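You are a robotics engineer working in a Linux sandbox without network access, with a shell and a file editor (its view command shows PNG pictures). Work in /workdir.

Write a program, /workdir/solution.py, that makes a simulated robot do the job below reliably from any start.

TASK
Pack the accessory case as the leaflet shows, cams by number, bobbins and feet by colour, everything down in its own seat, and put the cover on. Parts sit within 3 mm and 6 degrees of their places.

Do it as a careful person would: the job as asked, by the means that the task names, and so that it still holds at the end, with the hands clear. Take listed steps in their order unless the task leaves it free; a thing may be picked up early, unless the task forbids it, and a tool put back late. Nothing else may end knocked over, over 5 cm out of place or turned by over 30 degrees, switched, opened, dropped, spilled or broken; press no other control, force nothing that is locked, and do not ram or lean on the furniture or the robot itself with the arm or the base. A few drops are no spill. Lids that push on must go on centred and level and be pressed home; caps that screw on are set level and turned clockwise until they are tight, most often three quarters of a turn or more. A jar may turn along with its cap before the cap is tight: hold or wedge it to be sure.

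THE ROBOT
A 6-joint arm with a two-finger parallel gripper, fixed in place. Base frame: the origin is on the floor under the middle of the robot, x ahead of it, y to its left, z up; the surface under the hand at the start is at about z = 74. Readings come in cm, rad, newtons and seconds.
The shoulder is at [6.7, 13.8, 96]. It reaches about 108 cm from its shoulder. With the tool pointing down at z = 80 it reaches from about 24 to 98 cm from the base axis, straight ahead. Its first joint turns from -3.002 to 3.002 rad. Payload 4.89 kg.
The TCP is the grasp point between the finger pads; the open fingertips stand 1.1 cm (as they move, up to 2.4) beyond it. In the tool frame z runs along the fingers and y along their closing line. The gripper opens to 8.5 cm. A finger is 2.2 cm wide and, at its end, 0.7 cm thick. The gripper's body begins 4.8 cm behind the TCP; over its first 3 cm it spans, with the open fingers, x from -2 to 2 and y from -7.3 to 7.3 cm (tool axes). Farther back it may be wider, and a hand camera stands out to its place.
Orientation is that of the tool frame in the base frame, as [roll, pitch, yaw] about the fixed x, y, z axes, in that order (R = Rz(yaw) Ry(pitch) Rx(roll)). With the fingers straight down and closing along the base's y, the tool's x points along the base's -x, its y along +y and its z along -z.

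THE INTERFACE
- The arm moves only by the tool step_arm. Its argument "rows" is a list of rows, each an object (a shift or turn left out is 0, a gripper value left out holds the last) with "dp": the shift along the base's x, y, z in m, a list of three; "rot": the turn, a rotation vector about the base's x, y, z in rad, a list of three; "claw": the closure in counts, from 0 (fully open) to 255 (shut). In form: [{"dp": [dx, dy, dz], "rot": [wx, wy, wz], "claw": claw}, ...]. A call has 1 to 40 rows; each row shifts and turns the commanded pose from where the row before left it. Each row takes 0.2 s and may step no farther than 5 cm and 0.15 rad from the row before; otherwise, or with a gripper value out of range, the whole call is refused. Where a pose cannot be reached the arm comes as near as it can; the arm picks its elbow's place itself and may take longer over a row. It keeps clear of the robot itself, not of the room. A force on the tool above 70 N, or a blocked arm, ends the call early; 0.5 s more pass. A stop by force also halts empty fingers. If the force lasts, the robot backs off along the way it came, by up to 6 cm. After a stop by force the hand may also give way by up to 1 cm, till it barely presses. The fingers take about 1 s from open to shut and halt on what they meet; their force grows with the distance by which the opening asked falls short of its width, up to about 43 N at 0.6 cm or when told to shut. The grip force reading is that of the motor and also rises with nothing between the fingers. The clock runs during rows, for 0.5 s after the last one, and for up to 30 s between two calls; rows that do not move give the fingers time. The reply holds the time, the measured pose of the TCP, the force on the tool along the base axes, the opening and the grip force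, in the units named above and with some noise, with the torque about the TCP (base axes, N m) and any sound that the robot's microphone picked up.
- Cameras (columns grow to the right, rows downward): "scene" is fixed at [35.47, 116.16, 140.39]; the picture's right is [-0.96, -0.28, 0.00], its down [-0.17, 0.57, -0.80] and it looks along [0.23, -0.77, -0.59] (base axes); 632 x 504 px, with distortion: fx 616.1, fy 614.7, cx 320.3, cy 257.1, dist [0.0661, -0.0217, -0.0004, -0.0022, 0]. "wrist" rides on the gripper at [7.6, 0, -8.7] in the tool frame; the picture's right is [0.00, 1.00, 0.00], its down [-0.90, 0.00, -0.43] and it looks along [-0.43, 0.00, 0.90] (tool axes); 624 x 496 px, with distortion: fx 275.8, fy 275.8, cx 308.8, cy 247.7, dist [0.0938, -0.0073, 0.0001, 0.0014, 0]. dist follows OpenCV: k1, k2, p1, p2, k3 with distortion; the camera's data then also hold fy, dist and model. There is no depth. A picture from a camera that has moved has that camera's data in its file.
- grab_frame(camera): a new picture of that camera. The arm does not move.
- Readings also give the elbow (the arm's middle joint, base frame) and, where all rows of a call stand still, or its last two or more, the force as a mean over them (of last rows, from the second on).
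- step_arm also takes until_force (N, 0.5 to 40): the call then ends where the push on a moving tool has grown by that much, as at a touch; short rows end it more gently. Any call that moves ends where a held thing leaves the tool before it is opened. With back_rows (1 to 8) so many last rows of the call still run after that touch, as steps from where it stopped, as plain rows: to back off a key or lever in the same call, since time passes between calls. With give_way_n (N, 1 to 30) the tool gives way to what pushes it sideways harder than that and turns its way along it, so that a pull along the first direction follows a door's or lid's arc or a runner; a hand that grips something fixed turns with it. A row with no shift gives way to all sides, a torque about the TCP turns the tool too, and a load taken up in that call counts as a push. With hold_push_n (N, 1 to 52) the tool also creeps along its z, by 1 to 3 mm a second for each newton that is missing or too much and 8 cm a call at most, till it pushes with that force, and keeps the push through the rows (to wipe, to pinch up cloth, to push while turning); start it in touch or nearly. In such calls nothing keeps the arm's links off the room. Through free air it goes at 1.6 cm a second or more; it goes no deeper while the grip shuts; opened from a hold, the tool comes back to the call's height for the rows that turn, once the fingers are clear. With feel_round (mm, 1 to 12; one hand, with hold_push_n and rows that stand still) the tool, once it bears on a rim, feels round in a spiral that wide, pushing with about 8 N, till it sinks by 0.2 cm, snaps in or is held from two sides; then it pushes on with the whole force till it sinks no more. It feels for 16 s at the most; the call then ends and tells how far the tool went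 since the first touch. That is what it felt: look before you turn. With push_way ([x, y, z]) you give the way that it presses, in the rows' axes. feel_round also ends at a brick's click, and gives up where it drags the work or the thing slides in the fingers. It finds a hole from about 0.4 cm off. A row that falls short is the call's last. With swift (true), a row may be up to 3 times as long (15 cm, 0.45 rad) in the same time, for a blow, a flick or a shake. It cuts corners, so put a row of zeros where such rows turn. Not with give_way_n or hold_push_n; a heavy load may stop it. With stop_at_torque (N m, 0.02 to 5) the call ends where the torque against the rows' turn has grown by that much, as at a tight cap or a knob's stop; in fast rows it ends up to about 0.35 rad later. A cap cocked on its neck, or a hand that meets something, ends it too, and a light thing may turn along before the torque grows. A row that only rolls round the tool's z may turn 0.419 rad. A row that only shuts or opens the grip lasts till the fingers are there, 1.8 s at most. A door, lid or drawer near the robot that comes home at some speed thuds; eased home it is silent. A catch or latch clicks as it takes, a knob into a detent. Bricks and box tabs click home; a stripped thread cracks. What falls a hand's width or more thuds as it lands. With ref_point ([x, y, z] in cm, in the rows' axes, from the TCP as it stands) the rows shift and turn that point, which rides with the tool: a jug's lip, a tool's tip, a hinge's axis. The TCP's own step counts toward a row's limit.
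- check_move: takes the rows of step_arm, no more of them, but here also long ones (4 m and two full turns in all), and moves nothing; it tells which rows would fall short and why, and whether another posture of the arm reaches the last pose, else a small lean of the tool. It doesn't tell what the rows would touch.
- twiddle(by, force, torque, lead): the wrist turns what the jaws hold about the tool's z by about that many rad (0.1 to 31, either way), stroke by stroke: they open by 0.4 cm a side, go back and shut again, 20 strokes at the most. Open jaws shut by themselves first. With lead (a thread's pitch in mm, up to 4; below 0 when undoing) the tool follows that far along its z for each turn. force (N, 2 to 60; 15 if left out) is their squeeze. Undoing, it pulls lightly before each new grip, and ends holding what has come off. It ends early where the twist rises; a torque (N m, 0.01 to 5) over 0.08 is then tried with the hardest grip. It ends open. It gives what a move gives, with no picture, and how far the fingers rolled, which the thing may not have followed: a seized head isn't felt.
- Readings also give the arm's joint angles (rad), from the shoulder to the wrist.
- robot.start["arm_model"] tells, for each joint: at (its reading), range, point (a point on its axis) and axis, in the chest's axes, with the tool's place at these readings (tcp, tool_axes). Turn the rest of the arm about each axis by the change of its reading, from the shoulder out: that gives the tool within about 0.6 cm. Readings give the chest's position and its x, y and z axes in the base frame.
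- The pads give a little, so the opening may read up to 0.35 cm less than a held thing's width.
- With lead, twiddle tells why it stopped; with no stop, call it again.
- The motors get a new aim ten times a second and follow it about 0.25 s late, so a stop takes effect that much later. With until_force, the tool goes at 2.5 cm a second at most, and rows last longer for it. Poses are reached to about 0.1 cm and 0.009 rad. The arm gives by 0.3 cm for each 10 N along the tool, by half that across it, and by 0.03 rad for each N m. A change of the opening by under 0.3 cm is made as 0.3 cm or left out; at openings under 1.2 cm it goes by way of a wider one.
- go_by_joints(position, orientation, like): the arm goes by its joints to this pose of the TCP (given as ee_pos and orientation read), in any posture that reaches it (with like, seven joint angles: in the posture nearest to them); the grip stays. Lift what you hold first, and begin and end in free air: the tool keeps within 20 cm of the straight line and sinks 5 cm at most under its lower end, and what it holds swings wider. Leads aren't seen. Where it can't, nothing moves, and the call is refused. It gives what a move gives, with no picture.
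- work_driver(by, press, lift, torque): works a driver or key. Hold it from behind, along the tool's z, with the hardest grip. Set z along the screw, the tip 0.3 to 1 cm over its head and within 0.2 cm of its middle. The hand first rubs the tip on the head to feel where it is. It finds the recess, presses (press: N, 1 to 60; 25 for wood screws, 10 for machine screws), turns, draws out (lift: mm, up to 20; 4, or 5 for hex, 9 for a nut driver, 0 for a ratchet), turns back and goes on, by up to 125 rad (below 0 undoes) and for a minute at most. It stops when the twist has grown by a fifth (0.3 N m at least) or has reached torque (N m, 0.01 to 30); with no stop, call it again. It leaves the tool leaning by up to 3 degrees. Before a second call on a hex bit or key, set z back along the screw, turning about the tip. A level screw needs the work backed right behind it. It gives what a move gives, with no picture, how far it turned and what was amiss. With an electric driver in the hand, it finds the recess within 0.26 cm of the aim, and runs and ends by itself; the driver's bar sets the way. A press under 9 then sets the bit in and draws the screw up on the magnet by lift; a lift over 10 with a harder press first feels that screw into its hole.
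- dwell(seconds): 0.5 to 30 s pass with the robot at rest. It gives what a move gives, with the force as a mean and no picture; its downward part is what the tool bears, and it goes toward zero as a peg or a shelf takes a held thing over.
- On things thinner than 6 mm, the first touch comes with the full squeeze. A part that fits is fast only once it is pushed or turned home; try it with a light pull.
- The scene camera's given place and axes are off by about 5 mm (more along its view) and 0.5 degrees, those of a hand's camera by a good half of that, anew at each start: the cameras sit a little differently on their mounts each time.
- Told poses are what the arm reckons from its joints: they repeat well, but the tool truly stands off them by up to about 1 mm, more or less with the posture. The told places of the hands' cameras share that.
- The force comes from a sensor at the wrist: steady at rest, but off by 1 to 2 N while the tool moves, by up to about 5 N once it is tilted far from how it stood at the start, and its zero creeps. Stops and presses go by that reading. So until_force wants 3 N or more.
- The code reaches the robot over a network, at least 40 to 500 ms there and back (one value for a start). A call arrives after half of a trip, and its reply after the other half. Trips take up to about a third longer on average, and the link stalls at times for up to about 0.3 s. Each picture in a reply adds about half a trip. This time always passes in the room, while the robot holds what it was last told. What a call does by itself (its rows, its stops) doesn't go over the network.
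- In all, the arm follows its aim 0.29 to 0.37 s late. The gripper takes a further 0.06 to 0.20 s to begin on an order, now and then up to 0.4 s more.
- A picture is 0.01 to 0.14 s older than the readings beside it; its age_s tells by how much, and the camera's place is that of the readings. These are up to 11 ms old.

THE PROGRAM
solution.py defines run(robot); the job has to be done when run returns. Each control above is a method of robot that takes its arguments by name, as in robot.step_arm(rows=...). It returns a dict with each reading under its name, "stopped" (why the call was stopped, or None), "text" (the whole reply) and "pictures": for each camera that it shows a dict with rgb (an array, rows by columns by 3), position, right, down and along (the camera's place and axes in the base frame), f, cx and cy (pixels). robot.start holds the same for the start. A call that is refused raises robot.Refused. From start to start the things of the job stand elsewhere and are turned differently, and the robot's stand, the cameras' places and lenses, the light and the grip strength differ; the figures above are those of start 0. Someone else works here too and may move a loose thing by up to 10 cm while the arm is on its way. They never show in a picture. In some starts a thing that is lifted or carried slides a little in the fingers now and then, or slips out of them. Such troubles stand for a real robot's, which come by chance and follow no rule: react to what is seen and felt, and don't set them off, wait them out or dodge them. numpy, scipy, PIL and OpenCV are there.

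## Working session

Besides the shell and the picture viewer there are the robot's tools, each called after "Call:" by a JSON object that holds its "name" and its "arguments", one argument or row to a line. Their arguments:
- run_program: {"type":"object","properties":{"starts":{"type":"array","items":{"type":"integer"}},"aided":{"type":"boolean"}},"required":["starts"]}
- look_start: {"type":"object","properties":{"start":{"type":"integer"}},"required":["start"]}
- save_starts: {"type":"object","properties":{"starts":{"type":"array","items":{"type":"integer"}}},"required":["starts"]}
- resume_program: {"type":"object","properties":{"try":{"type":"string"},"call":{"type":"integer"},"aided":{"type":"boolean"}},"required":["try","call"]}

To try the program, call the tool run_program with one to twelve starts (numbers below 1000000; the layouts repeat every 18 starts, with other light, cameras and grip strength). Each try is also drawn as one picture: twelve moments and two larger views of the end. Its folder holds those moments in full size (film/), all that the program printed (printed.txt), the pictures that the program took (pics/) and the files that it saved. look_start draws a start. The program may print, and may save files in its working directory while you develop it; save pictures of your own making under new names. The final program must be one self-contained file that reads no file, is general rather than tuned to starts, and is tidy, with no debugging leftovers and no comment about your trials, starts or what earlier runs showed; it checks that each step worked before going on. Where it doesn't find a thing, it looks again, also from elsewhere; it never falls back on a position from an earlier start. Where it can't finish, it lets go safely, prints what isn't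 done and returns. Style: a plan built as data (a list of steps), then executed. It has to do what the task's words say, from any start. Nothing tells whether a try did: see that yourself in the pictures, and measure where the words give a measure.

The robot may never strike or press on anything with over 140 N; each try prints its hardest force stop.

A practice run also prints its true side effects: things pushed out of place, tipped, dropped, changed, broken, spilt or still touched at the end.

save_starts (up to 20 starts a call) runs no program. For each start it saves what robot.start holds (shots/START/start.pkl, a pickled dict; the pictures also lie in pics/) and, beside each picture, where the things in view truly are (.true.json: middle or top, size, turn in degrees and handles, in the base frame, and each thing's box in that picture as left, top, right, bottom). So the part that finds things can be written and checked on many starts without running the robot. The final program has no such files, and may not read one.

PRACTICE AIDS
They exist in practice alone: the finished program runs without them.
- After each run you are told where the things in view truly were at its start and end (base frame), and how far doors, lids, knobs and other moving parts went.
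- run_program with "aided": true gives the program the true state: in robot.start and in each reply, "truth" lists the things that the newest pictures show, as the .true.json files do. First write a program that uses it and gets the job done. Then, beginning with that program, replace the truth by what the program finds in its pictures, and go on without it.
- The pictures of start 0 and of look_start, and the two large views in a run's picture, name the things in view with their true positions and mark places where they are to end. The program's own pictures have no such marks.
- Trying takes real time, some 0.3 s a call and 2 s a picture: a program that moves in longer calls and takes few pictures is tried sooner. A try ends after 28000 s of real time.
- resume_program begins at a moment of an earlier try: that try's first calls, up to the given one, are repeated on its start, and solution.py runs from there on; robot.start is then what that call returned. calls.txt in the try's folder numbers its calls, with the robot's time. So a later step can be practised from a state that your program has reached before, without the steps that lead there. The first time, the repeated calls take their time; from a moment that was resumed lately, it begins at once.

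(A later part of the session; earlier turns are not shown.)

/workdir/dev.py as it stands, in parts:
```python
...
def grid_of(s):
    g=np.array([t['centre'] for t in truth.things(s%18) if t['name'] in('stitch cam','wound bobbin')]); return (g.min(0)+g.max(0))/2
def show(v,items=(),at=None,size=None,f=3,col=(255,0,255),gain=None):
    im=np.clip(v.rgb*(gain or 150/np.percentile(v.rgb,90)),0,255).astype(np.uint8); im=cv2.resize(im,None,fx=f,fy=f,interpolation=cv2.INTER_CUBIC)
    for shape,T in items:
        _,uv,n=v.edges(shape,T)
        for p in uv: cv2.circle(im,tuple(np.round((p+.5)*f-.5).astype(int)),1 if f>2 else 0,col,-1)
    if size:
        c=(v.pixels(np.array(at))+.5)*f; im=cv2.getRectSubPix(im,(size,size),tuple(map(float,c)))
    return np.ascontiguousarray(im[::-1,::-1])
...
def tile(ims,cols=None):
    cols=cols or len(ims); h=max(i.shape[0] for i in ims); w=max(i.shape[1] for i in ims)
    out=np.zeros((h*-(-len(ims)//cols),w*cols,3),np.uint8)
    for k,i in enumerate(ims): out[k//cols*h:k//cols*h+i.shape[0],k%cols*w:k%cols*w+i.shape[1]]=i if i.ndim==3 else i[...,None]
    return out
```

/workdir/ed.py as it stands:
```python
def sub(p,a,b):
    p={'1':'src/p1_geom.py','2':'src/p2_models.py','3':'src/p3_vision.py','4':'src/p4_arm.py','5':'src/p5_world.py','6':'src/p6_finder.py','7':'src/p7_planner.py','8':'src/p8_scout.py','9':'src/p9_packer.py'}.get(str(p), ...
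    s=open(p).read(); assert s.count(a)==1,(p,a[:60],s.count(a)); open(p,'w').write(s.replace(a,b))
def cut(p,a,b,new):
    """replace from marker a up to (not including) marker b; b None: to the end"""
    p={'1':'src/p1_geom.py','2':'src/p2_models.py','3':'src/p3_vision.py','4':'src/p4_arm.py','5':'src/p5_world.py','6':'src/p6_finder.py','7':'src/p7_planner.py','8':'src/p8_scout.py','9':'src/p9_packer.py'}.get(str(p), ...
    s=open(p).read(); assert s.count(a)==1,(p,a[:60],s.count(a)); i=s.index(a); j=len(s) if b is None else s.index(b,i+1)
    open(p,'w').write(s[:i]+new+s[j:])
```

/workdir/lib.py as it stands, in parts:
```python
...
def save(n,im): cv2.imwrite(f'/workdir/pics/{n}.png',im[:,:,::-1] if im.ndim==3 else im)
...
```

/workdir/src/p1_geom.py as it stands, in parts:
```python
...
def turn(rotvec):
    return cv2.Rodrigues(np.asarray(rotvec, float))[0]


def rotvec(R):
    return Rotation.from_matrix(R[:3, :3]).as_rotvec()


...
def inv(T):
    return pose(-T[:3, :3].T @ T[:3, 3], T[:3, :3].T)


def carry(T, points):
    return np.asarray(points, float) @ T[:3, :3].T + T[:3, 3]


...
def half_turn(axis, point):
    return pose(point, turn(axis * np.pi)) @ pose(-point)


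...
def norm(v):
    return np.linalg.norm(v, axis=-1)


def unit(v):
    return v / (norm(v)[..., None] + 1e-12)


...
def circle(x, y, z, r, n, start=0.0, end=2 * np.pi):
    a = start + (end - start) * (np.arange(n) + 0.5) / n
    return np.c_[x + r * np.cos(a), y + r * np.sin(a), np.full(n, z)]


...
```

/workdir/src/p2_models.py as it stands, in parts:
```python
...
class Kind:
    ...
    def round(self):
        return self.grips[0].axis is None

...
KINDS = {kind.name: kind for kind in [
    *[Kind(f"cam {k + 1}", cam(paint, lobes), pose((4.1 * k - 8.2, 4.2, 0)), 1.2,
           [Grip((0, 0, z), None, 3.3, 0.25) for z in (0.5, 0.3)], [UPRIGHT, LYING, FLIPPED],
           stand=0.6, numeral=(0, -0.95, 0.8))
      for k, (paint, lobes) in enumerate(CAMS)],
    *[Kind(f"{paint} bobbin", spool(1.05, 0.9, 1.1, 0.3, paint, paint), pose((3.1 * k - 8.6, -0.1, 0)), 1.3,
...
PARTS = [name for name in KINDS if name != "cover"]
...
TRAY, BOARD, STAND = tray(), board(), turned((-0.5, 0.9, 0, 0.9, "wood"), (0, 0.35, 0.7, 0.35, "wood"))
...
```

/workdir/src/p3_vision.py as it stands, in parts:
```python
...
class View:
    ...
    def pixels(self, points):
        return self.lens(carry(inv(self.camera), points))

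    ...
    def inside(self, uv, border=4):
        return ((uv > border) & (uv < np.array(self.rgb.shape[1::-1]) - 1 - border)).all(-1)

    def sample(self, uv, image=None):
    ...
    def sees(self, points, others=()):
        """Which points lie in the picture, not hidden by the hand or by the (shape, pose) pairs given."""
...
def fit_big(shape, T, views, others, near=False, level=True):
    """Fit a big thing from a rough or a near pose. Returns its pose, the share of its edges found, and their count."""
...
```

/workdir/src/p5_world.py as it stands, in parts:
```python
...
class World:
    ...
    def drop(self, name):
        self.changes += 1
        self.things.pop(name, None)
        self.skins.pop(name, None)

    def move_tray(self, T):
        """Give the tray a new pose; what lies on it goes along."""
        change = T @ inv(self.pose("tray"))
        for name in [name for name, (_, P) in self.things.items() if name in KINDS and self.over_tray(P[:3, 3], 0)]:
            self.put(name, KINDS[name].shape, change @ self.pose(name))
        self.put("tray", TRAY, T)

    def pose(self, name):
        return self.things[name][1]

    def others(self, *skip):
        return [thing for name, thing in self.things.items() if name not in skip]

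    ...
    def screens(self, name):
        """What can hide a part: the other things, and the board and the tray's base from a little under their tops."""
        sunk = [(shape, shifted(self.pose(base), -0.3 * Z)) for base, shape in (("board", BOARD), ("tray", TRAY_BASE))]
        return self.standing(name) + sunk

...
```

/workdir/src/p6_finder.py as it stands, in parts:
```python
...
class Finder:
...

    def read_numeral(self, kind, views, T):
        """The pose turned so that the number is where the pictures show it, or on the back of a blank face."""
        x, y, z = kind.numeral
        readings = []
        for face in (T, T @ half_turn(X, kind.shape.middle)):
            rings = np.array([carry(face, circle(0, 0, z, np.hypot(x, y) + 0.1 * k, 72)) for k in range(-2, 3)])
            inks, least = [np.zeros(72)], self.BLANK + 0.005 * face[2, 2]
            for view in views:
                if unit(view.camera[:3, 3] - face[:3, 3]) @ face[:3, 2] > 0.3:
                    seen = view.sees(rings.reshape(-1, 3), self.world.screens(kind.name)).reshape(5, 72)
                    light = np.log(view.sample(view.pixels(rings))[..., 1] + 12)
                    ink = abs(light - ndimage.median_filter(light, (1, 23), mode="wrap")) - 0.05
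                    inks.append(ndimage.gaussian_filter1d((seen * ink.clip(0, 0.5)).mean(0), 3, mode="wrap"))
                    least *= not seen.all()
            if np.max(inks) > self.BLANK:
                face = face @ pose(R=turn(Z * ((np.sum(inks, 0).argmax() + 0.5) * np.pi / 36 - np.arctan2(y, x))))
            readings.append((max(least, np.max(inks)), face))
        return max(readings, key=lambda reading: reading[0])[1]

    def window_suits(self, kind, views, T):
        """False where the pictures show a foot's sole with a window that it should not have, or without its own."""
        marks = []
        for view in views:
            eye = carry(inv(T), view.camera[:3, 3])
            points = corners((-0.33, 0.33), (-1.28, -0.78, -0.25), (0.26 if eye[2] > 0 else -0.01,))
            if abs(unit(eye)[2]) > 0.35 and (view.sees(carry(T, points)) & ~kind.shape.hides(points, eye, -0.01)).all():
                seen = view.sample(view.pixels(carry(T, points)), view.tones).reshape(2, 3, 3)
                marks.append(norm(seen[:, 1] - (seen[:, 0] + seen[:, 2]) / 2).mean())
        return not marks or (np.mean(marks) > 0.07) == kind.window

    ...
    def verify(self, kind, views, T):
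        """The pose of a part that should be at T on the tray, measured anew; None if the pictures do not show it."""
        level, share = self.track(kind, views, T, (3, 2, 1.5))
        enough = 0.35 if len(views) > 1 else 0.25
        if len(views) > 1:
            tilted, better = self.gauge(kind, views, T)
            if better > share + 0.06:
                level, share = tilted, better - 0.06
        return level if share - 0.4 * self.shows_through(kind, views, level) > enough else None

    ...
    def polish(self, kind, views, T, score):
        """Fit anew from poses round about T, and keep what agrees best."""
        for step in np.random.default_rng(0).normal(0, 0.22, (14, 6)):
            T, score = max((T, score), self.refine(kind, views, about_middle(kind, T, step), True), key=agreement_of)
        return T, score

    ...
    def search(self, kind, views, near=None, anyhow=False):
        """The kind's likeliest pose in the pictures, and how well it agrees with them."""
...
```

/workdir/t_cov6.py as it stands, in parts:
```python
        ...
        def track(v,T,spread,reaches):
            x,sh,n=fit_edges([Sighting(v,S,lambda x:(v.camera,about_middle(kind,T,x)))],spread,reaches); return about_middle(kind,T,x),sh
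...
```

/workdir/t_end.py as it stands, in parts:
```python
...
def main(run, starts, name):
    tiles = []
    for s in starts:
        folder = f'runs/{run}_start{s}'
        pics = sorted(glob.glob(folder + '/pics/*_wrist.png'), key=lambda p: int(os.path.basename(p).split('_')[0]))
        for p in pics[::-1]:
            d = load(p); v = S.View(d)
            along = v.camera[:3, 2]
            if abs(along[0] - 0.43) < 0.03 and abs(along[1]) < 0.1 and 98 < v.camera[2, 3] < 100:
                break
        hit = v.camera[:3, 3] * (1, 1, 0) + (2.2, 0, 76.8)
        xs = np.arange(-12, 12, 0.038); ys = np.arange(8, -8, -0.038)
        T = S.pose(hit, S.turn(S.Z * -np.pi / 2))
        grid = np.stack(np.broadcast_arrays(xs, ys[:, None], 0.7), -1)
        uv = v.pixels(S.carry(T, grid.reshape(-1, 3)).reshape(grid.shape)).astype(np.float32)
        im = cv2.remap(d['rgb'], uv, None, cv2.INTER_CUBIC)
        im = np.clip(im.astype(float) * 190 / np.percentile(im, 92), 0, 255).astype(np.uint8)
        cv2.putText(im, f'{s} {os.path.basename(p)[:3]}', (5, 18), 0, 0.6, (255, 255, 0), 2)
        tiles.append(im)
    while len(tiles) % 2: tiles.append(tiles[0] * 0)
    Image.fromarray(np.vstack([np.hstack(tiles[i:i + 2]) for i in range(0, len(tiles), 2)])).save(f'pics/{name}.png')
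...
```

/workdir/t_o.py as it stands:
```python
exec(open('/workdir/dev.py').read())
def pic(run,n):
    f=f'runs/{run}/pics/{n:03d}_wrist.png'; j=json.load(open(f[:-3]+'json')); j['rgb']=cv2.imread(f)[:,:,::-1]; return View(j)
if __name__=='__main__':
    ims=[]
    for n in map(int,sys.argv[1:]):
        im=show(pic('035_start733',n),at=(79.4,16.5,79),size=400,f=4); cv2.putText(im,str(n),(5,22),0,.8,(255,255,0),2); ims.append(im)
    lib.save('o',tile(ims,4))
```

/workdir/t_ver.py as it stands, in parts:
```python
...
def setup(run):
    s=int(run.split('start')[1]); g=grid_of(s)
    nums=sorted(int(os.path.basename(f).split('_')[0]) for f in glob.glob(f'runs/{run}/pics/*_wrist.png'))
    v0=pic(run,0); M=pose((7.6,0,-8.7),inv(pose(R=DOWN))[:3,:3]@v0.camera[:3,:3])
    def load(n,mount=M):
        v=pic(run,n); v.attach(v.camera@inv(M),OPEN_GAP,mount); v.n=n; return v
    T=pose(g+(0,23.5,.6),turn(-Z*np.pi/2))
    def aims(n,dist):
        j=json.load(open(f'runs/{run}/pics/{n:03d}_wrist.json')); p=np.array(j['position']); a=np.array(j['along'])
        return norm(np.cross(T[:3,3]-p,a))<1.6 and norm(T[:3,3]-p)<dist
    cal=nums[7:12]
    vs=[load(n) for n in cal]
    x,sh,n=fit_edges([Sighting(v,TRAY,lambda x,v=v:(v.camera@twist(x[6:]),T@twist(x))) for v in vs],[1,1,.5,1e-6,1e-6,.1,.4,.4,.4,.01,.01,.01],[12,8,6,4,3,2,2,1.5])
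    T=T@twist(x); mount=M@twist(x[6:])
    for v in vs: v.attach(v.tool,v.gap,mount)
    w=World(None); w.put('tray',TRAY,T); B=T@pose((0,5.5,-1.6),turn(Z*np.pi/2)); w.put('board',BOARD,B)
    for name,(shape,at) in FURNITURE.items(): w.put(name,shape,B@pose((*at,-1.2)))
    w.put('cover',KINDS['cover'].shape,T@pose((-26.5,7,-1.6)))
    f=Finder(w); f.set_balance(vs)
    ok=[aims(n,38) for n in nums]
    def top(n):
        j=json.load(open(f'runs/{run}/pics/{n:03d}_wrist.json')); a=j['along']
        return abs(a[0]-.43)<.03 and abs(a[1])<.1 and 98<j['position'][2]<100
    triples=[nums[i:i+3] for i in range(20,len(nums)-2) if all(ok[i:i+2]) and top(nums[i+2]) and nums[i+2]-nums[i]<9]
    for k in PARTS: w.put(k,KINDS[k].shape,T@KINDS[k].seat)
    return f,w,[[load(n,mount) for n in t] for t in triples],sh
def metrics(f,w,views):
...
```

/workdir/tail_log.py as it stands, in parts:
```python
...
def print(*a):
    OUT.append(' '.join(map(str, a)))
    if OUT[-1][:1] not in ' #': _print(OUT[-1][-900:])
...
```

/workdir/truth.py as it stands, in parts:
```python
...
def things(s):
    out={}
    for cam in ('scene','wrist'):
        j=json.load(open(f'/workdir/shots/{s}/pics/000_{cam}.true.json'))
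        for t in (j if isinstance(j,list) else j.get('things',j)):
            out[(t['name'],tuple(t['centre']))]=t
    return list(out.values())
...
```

View /workdir/pics/end_a.png

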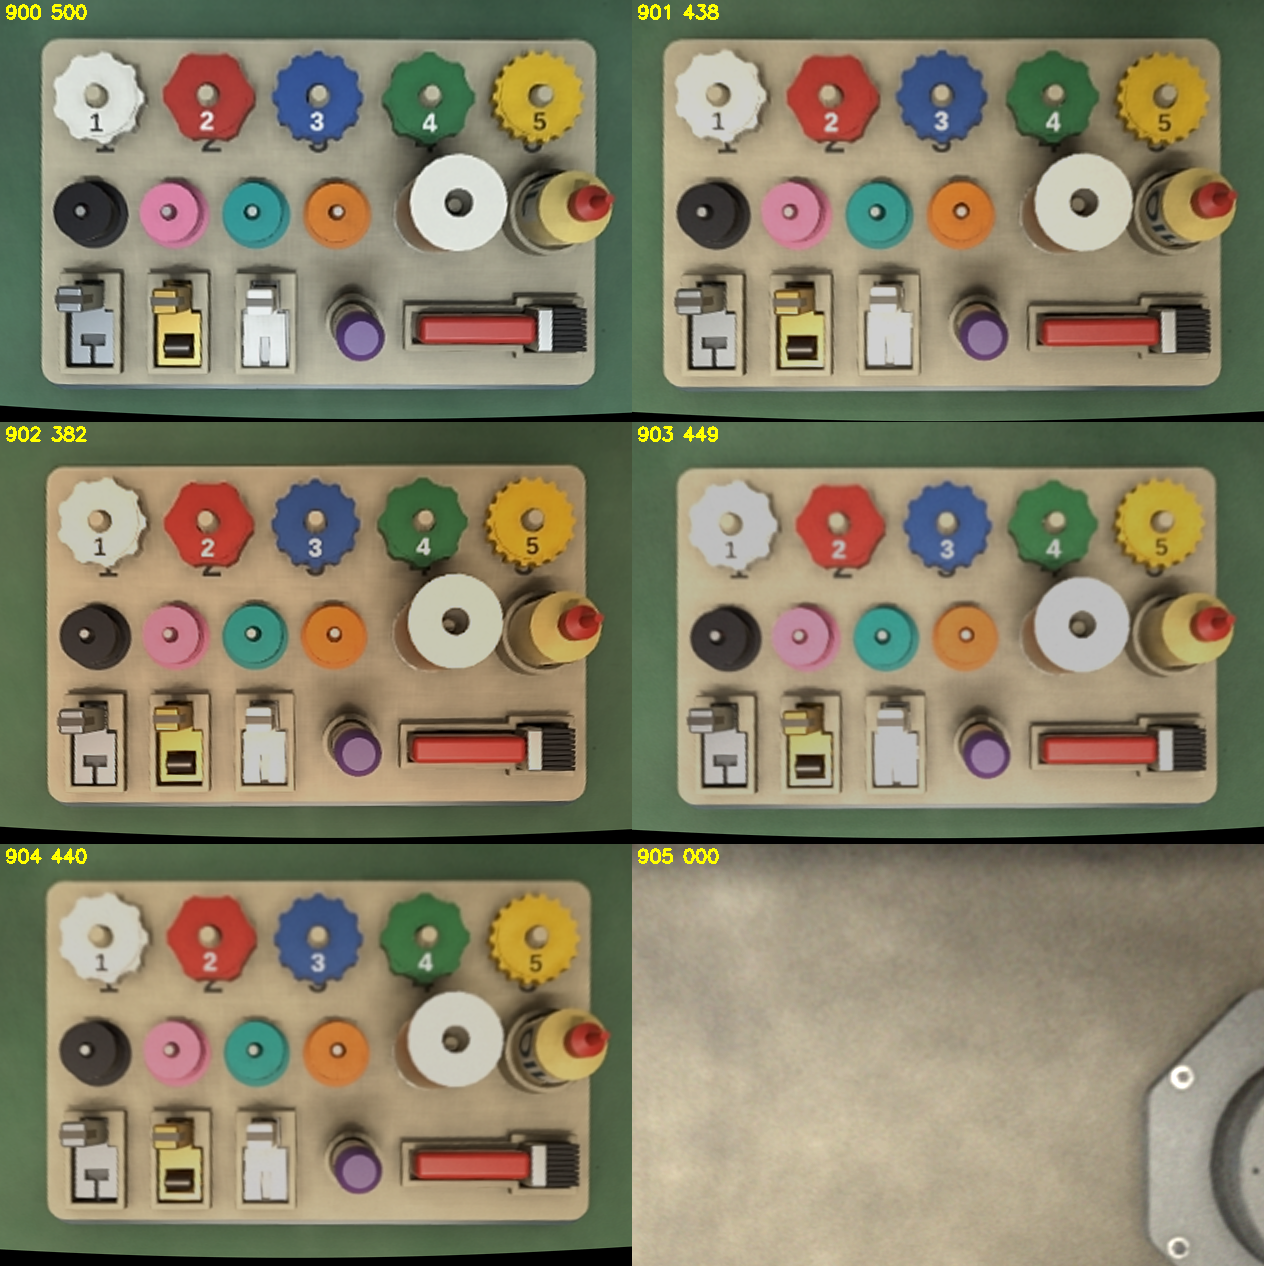

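View /workdir/pics/end_b.png

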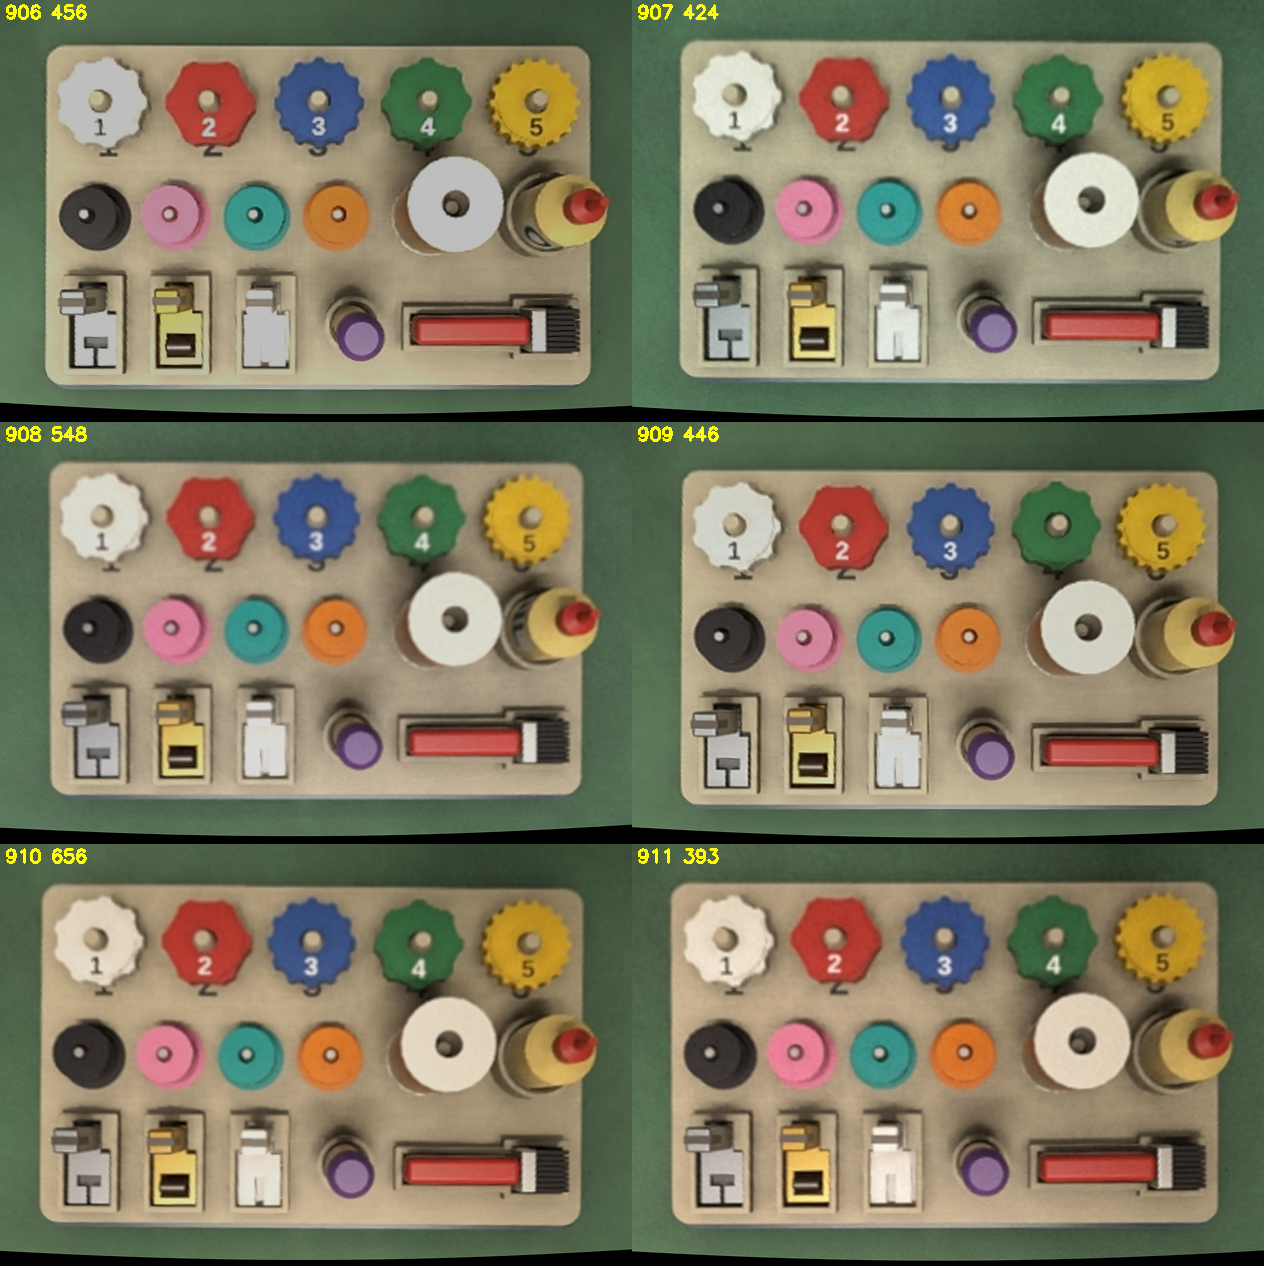

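```bash
cd /workdir; export OMP_NUM_THREADS=1 OPENBLAS_NUM_THREADS=1; python - <<'E'
exec(open('/workdir/t_o.py').read().split("if __name__")[0])
run='039_start909'
nums=sorted(int(os.path.basename(f).split('_')[0]) for f in glob.glob(f'runs/{run}/pics/*_wrist.png'))
for n in nums[12:60]:
    v=pic(run,n); p=v.camera[:3,3]; a=v.camera[:3,2]; print(n,p,(p+a*(75.6-p[2])/a[2])[:2])
run='039_start905'
nums=sorted(int(os.path.basename(f).split('_')[0]) for f in glob.glob(f'runs/{run}/pics/*_wrist.png'))
for n in nums[-7:]:
    v=pic(run,n); print(n,v.camera[:3,3],v.camera[:3,2])
E
sed -n '/^class Kind/,/^def cam/p' src/p2_models.py; sed -n '/^def cam/,/^def spool/p' src/p2_models.py
```

```text
32 [76.11 -1.98 92.58] [76.04  6.07]
37 [76.14 -2.   87.21] [76.09  3.5 ]
41 [73.75 29.74 93.37] [73.67 38.16]
51 [73.76 29.72 92.68] [73.68 37.81]
55 [69.68  4.94 92.53] [69.57 13.04]
60 [69.66  4.93 87.15] [69.63 10.46]
64 [73.82 25.57 93.28] [73.77 34.04]
77 [73.63 25.53 92.64] [73.6  33.69]
81 [69.58 -9.   92.49] [69.57 -1.01]
85 [69.64 -9.   87.18] [69.64 -3.53]
89 [73.72 21.53 93.28] [73.71 29.9 ]
101 [73.68 21.48 92.67] [73.69 29.56]
105 [63.1  -2.04 92.56] [63.1   5.98]
109 [63.08 -2.01 87.21] [63.08  3.48]
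117 [57.4  16.17 95.36] [65.6   8.23]
120 [59.97 -0.13 95.37] [65.77  9.75]
123 [63.2  16.   92.58] [65.06  8.12]
128 [63.29 15.88 86.55] [64.41 10.78]
136 [62.36 25.59 95.33] [71.52 18.94]
138 [67.21  9.82 95.33] [71.59 20.26]
142 [79.01 27.42 92.59] [71.55 23.74]
146 [78.88 27.42 88.01] [73.44 24.73]
149 [77.74 31.94 93.17] [73.44 24.65]
160 [77.69 31.82 92.63] [73.58 24.7 ]
164 [81.43 17.98 92.52] [75.75 12.29]
168 [81.36 17.95 87.25] [77.46 14.04]
171 [79.11 26.34 93.32] [73.17 20.39]
181 [79.1  26.3  92.63] [73.4  20.58]
185 [68.42  4.   92.66] [62.7  -1.73]
189 [68.42  3.98 87.14] [64.56  0.1 ]
194 [77.04 37.69 93.18] [68.66 37.69]
206 [77.15 37.6  92.76] [68.98 37.6 ]
209 [70.46 10.55 92.64] [62.45 12.65]
213 [70.42 10.55 87.1 ] [65.02 11.97]
221 [57.96 31.54 95.19] [67.76 25.98]
223 [64.34 16.51 95.22] [67.53 27.35]
227 [61.04 25.95 93.08] [68.45 27.62]
231 [61.04 25.96 88.62] [66.56 27.2 ]
234 [69.57 26.91 93.36] [69.48 35.46]
246 [69.4  26.96 92.77] [69.33 35.22]
249 [76.17 -9.06 92.64] [76.09 -0.87]
254 [76.19 -9.06 87.16] [76.14 -3.5 ]
257 [69.57 23.85 93.26] [69.49 32.35]
266 [69.43 23.83 92.74] [69.35 32.07]
270 [69.51 -2.08 92.73] [69.51  6.05]
274 [69.54 -2.07 87.19] [69.54  3.44]
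277 [69.35 20.66 93.3 ] [69.35 29.08]
286 [69.42 20.69 92.85] [69.43 28.88]
389 [58.67 30.45 95.51] [ 0.3   0.4  -0.87]
391 [62.54 38.72 98.  ] [ 0.43  0.   -0.9 ]
394 [71.69 55.5  95.13] [-0.    0.65 -0.76]
398 [71.64 55.54 91.71] [-0.    0.65 -0.76]
402 [ 64.64  29.03 101.03] [-0.    0.65 -0.76]
415 [ 64.45  28.24 110.32] [ 0.01  0.42 -0.91]
417 [ 54.8   43.63 110.29] [ 0.38 -0.19 -0.91]
class Kind:
    """A thing to be packed.

    seat: its pose in the tray's frame. entry: how far above the seat it may first touch.
    downs: the directions in its own frame that can point down at rest, the better ones first.
    flip: an axis about which half a turn leaves it the same. spins: any turn about its own z does.
    stand: the height of the stand on which it may wait. numeral: where its number is printed.
    window: whether a foot's sole has a window.
    """
    name: str
    shape: Shape
    seat: np.ndarray
    entry: float
    grips: list
    downs: list
    flip: np.ndarray = None
    spins: bool = False
    stand: float = 0.0
    numeral: tuple = None
    window: bool = None

    @property
    def round(self):
        return self.grips[0].axis is None

    def twins(self, T):
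        """The poses that cannot be told from T."""
        return [T] if self.flip is None else [T, T @ half_turn(self.flip, self.shape.middle)]

    def difference(self, T, other):
        """How far apart two poses are, and by what angle; a round thing's spin does not count."""
        angle = min(angle_between(twin[:3, 2], other[:3, 2]) if self.round else norm(rotvec(inv(twin) @ other))
                    for twin in self.twins(T))
        return norm(carry(T, self.shape.middle) - carry(other, self.shape.middle)), angle

    def sits(self, T):
        """Whether a pose in the tray's frame is the seat's: all the way down and the right way round."""
        for twin in self.twins(T):
            above = (carry(twin, self.shape.vertices) - carry(self.seat, self.shape.vertices))[:, 2]
            aside = norm((carry(twin, self.shape.middle) - carry(self.seat, self.shape.middle))[:2])
            if aside < 0.28 and -0.6 < above.min() <= above.max() < 0.27 and (self.spins or abs(heading(twin)) < 0.08):
                return True
        return False

    def tilt(self, T):
        return min(angle_between(twin[:3, 2], Z) for twin in self.twins(T))

    def rights_itself(self, T):
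        """Whether it comes to stand upright when it is let go in this attitude: its weight is well over its base."""
        centre = self.shape.centre_of_mass
        return any(up[2] > 0.2 and self.shape.hull.distance(centre - up * centre[2] / up[2] * (1.7, 1.7, 0.9)) < 0
                   for up in (twin[2, :3] for twin in self.twins(T)))

    def off_rest(self, T):
        """The angle between this attitude and the nearest one in which it can rest."""
        return min(abs(angle_between(twin[2, :3], Z) - angle_between(np.array(down), -Z)) if self.round
                   else angle_between(-twin[2, :3], np.array(down)) for twin in self.twins(T) for down in self.downs)

    def grounded(self, R):
        """Its pose in this attitude on the plane z = 0, with its middle over the origin."""
        return pose(-R @ self.shape.middle * (1, 1, 0) - Z * (self.shape.vertices @ R[2]).min(), R)

    def rests(self, downs):
        return [self.grounded(turn(swing(np.array(down, float), -Z))) for down in downs]


def cam(paint, lobes):
def cam(paint, lobes):
    shape = Shape(paint, 0.13)
    shape.cone(0, 1.5, 0.8, 1.5, sides=False)
    tooth = [(1.71, -0.13), (1.71, 0.13), (1.545, 0.335), (1.545, 0.665)]
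    rim = [(r, (k + share) * 2 * np.pi / lobes) for k in range(lobes) for r, share in tooth]
    shape.solid([(1.65 * np.cos(a), 1.65 * np.sin(a), z) for r, a in rim if r > 1.6 for z in (0.1, 0.7)])
    for face, z in ((0, 0.095), (0.8, 0.705)):
        shape.ring(0, 0, face, 0.435)
        shape.outline([(r * np.cos(a), r * np.sin(a)) for r, a in rim], z)
    return shape


def spool(radius, core, height, hole, paint, flanges):
```

```bash
cd /workdir; export OMP_NUM_THREADS=1 OPENBLAS_NUM_THREADS=1; python - <<'E'
exec(open('/workdir/t_o.py').read().split("if __name__")[0])
run='039_start909'; ims=[]
for n,at in ((105,(63,5.5,76.5)),(117,(65.6,10.5,75.8)),(120,(65.6,10.5,75.8)),(123,(64.6,10,75.8)),(128,(64.4,10.7,75.8)),(136,(71.5,20,77)),(138,(71.5,20,77)),(142,(73,24.5,77.5)),(146,(73.4,24.7,77.2)),(149,(73.6,24.9,82)),(160,(73.7,24.9,77.2)),(446,(73.7,24.9,77.2))):
    im=show(pic(run,n),at=at,size=440,f=4); cv2.putText(im,str(n),(5,22),0,.8,(255,255,0),2); ims.append(im)
lib.save('o',tile(ims,4))
E
```

```text
(no output)
```

View /workdir/pics/o.png

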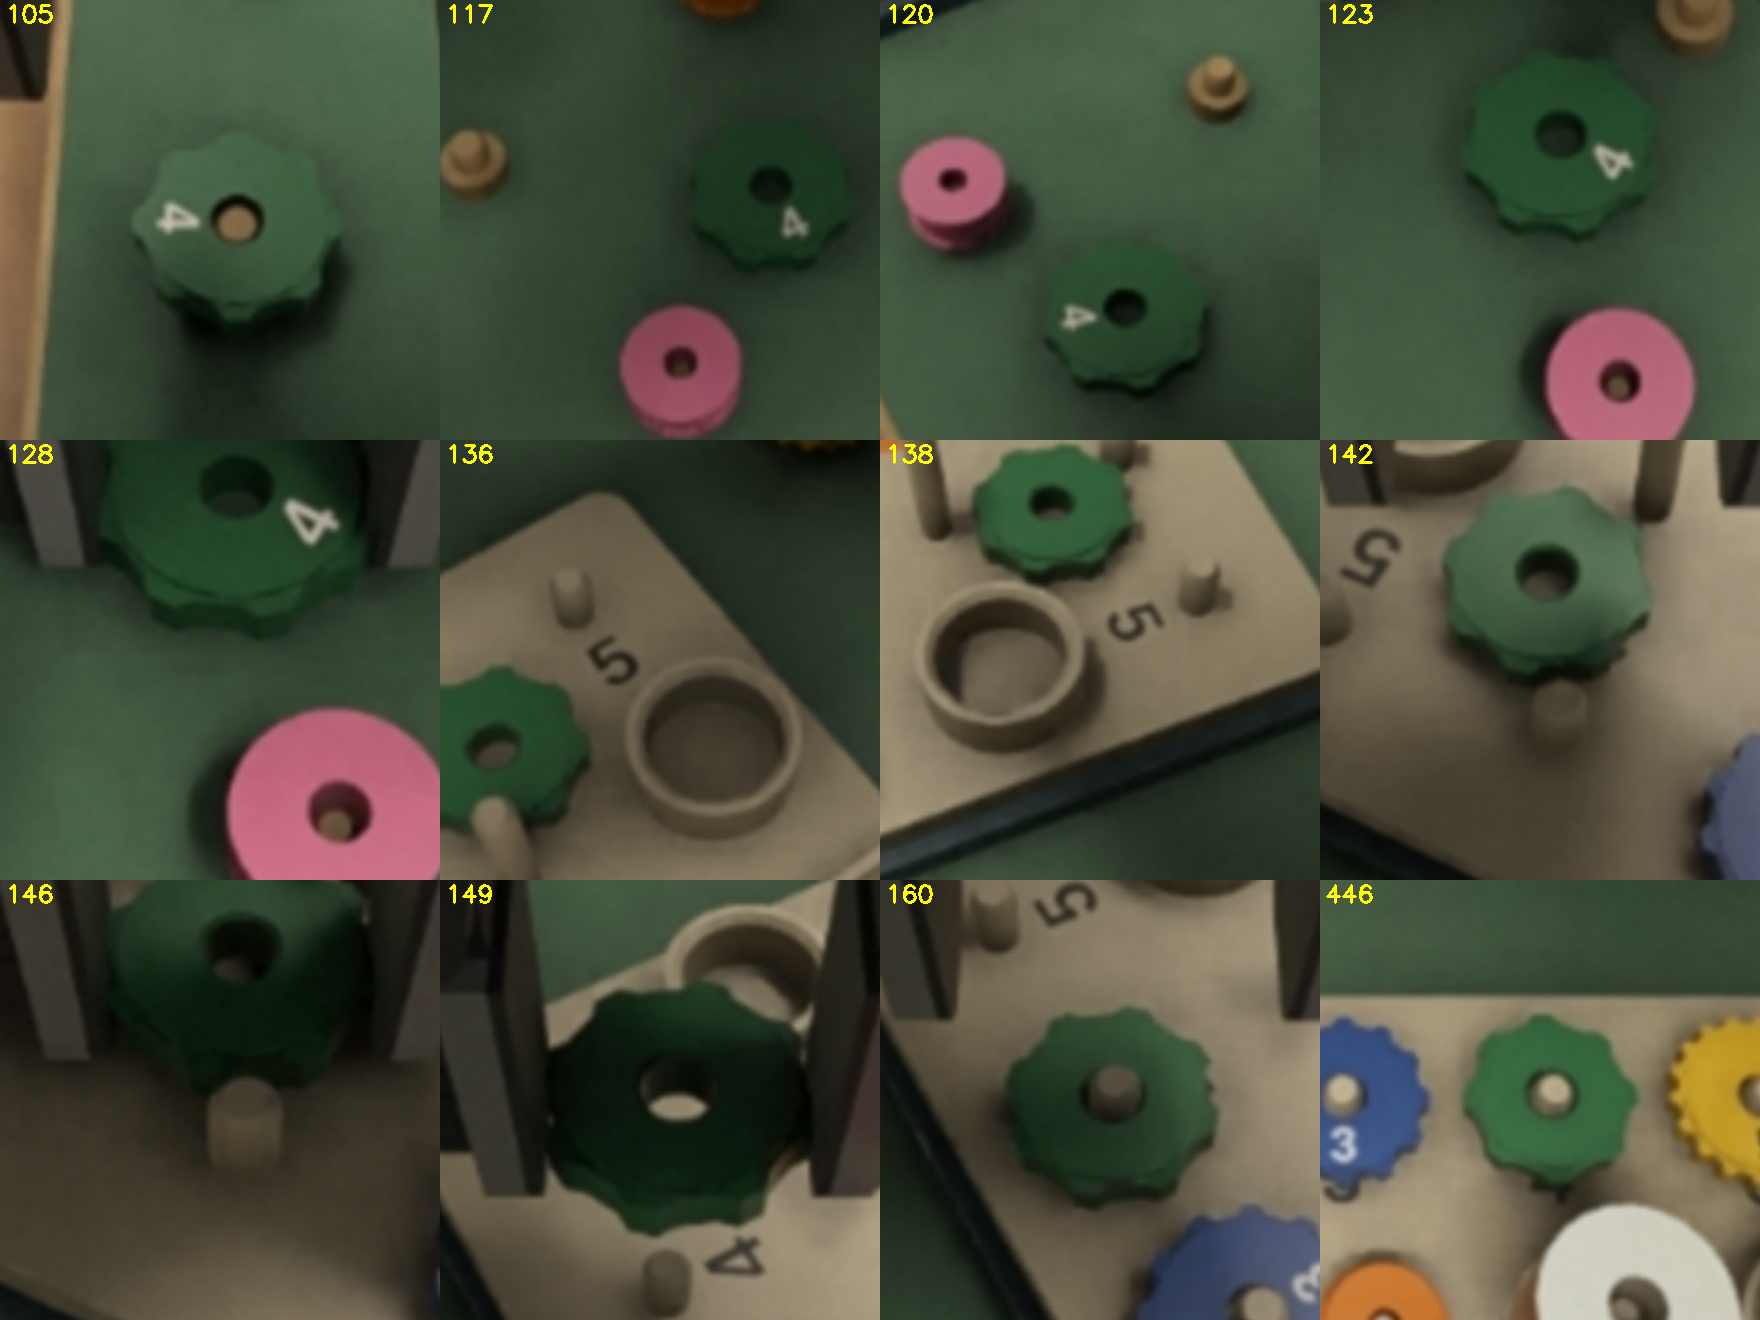

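```bash
cd /workdir; export OMP_NUM_THREADS=1 OPENBLAS_NUM_THREADS=1; sed -i 's/98<j\[.position.\]\[2\]<100/97.5<j["position"][2]<100/; s/    return f,w,\[\[load/    f.load=lambda n:load(n,mount)\n    return f,w,[[load/' t_ver.py; sed -i 's/98 < v.camera\[2, 3\] < 100/97.5 < v.camera[2, 3] < 100/' t_end.py; cat > t_num.py <<'E'
__name__='x'
exec(open('/workdir/t_ver.py').read())
f,w,trs,sh=setup('039_start909')
for k in PARTS[3:]: w.drop(k)
K=KINDS['cam 4']; views=[f.load(136),f.load(138)]
T,score=f.search(K,views,np.array([71.5,20,76.2])); print('search',T[:3,3],T[2,2].round(2),round(score,2))
T,score=f.search(K,views,np.array([71.5,20,76.2]),True); print('anyhow',T[:3,3],T[2,2].round(2),round(score,2))
T,score=f.polish(K,views,T,score); print('polish',T[:3,3],T[2,2].round(2),round(score,2))
up=T if T[2,2]>0 else T@half_turn(X,K.shape.middle)
x,y,z=K.numeral
rings=np.array([carry(up,circle(0,0,z,np.hypot(x,y)+.1*k,72)) for k in range(-2,3)])
for view in views:
    for scr in (w.screens(K.name),w.screens(K.name)+[w.things['tray']]):
        seen=view.sees(rings.reshape(-1,3),scr).reshape(5,72)
        light=np.log(view.sample(view.pixels(rings))[...,1]+12)
        ink=abs(light-ndimage.median_filter(light,(1,23),mode='wrap'))-.05
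        print(view.n,seen.mean().round(2),ndimage.gaussian_filter1d((seen*ink.clip(0,.5)).mean(0),3,mode='wrap').max().round(3))
E
python t_num.py
```

```text
search [71.73 23.77 76.86] 1.0 0.69
anyhow [71.73 23.77 76.86] 1.0 0.69
polish [71.73 23.78 76.86] 1.0 0.69
136 1.0 0.058
136 0.95 0.012
138 1.0 0.003
138 1.0 0.003
```

```bash
cd /workdir; export OMP_NUM_THREADS=1 OPENBLAS_NUM_THREADS=1; python - <<'E'
from ed import *
cut(6,'    def read_numeral(self','    def window_suits(','''    def read_numeral(self, kind, views, T):
        """The pose turned so that the number is where the pictures show it, or on the back of a blank face."""
        x, y, z = kind.numeral
        screens, readings = self.world.screens(kind.name) + [self.world.things["tray"]], []
        for face in (T, T @ half_turn(X, kind.shape.middle)):
            rings = np.array([carry(face, circle(0, 0, z, np.hypot(x, y) + 0.1 * k, 72)) for k in range(-2, 3)])
            inks, shown = [np.zeros(72)], np.zeros((5, 72), bool)
            for view in views:
                if unit(view.camera[:3, 3] - face[:3, 3]) @ face[:3, 2] > 0.3:
                    seen = view.sees(rings.reshape(-1, 3), screens).reshape(5, 72)
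                    light = np.log(view.sample(view.pixels(rings))[..., 1] + 12)
                    ink = abs(light - ndimage.median_filter(light, (1, 23), mode="wrap")) - 0.05
                    inks.append(ndimage.gaussian_filter1d((seen * ink.clip(0, 0.5)).mean(0), 3, mode="wrap"))
                    shown |= seen
            if np.max(inks) > self.BLANK:
                face = face @ pose(R=turn(Z * ((np.sum(inks, 0).argmax() + 0.5) * np.pi / 36 - np.arctan2(y, x))))
            unseen = (self.BLANK + 0.005 * face[2, 2]) * (shown.mean() < 0.96)
            readings.append((max(unseen, np.max(inks)), face))
        return max(readings, key=lambda reading: reading[0])[1]

''')
sub(6,'''        level, share = self.track(kind, views, T, (3, 2, 1.5))
        enough =''','''        level, share = self.track(kind, views, T, (3, 2, 1.5))
        if kind.numeral and norm(rotvec(inv(level) @ self.read_numeral(kind, views, level))) > 0.25:
            return None
        enough =''')
E
python t_num.py; cat > t_num2.py <<'E'
__name__='x'
exec(open('/workdir/t_ver.py').read())
res={}
for run in sys.argv[2:]:
    f,w,trs,sh=setup(run)
    if not trs: print('none',run); continue
    views=trs[-1]; T,share,count=fit_big(TRAY,w.pose('tray'),views,w.others('board','tray'),near=True); w.move_tray(T)
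    for k in PARTS[:5]:
        K=KINDS[k]
        for tag,vs in (('3',views),('2',views[:2]),('1a',views[:1]),('1b',views[1:2]),('1c',views[2:])):
            lv,s=f.track(K,vs,w.pose(k),(3,2,1.5)); r=rotvec(inv(lv)@f.read_numeral(K,vs,lv))
            a=np.degrees(r[2]) if norm(r[:2])<.1 else 180
            res.setdefault((k,tag),[]).append(a)
            if abs(a)>10: print(run,k,tag,round(a),flush=True)
pickle.dump(res,open(sys.argv[1],'wb'))
E
R=$(ls runs | grep -E '^(029|030|035|039)_'); (python t_num2.py /tmp/na.pkl $(echo "$R" | head -24) & python t_num2.py /tmp/nb.pkl $(echo "$R" | tail -n +25); wait); python - <<'E'
import pickle,numpy as np
a,b=pickle.load(open('/tmp/na.pkl','rb')),pickle.load(open('/tmp/nb.pkl','rb'))
for k in a:
    x=np.array(a[k]+b[k],float); x=x[abs(x)<30]; print(k,len(x),x.mean().round(1),x.min().round(1),x.max().round(1),end=' | ' if k[1]!='1c' else '\n')
E
```

```text
search [71.74 23.78 77.66] -1.0 0.68
anyhow [71.74 23.78 77.67] -1.0 0.69
polish [71.74 23.78 77.67] -1.0 0.69
136 1.0 0.058
136 0.95 0.012
138 1.0 0.003
138 1.0 0.003
035_start737 cam 5 3 -22
035_start737 cam 5 2 -22
035_start737 cam 5 1a -22
035_start737 cam 5 1b -22
035_start737 cam 5 1c -22
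039_start909 cam 4 3 180
039_start909 cam 4 2 180
039_start909 cam 4 1a 180
039_start909 cam 4 1b 180
039_start909 cam 4 1c 180
('cam 1', '3') 48 -2.5 -2.5 -2.5 | ('cam 1', '2') 48 -2.4 -2.5 2.5 | ('cam 1', '1a') 48 -2.4 -2.5 2.5 | ('cam 1', '1b') 48 -2.5 -2.5 -2.5 | ('cam 1', '1c') 48 -2.5 -2.5 -2.5
('cam 2', '3') 48 -2.4 -2.5 2.5 | ('cam 2', '2') 48 -2.4 -2.5 2.5 | ('cam 2', '1a') 48 -0.8 -2.5 2.5 | ('cam 2', '1b') 48 -2.2 -2.5 2.5 | ('cam 2', '1c') 48 -1.9 -2.5 2.5
('cam 3', '3') 48 2.4 -2.5 2.5 | ('cam 3', '2') 48 2.2 -2.5 2.5 | ('cam 3', '1a') 48 2.5 2.5 2.5 | ('cam 3', '1b') 48 -0.4 -2.5 2.5 | ('cam 3', '1c') 48 2.5 2.5 2.5
('cam 4', '3') 47 2.5 2.5 2.5 | ('cam 4', '2') 47 2.5 2.5 2.5 | ('cam 4', '1a') 47 2.5 2.5 2.5 | ('cam 4', '1b') 47 2.5 2.5 2.5 | ('cam 4', '1c') 47 2.5 2.5 2.5
('cam 5', '3') 48 -2.9 -22.5 -2.5 | ('cam 5', '2') 48 -2.4 -22.5 2.5 | ('cam 5', '1a') 48 -0.5 -22.5 2.5 | ('cam 5', '1b') 48 -2.9 -22.5 -2.5 | ('cam 5', '1c') 48 -2.9 -22.5 -2.5
```

```bash
cd /workdir; export OMP_NUM_THREADS=1 OPENBLAS_NUM_THREADS=1; python t_end.py 035 end_a 737 730; python t_end.py 039 end_b 905; python - <<'E'
exec(open('/workdir/t_o.py').read().split("if __name__")[0])
from PIL import Image
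run='035_start737'; g=grid_of(737); at=g+(6.5,7,.3)
nums=sorted(int(os.path.basename(f).split('_')[0]) for f in glob.glob(f'runs/{run}/pics/*_wrist.png'))
ims=[]
for n in nums[1:45]:
    v=pic(run,n); uv=v.pixels(at)
    if v.inside(uv,15) and (n<27 or norm(v.pixels(at)-(309,250))<60) and len(ims)<12:
        im=show(v,at=at,size=210,f=5); cv2.putText(im,str(n),(5,22),0,.8,(255,255,0),2); ims.append(im)
a=np.array(Image.open('pics/end_a.png'))[:,:632]; b=np.array(Image.open('pics/end_b.png'))[:,:632]
t=tile(ims,6); top=np.hstack([a,b]); t=np.pad(t,((0,0),(0,top.shape[1]-t.shape[1]),(0,0)))
lib.save('o',np.vstack([top,t]))
E
```

```text
(no output)
```

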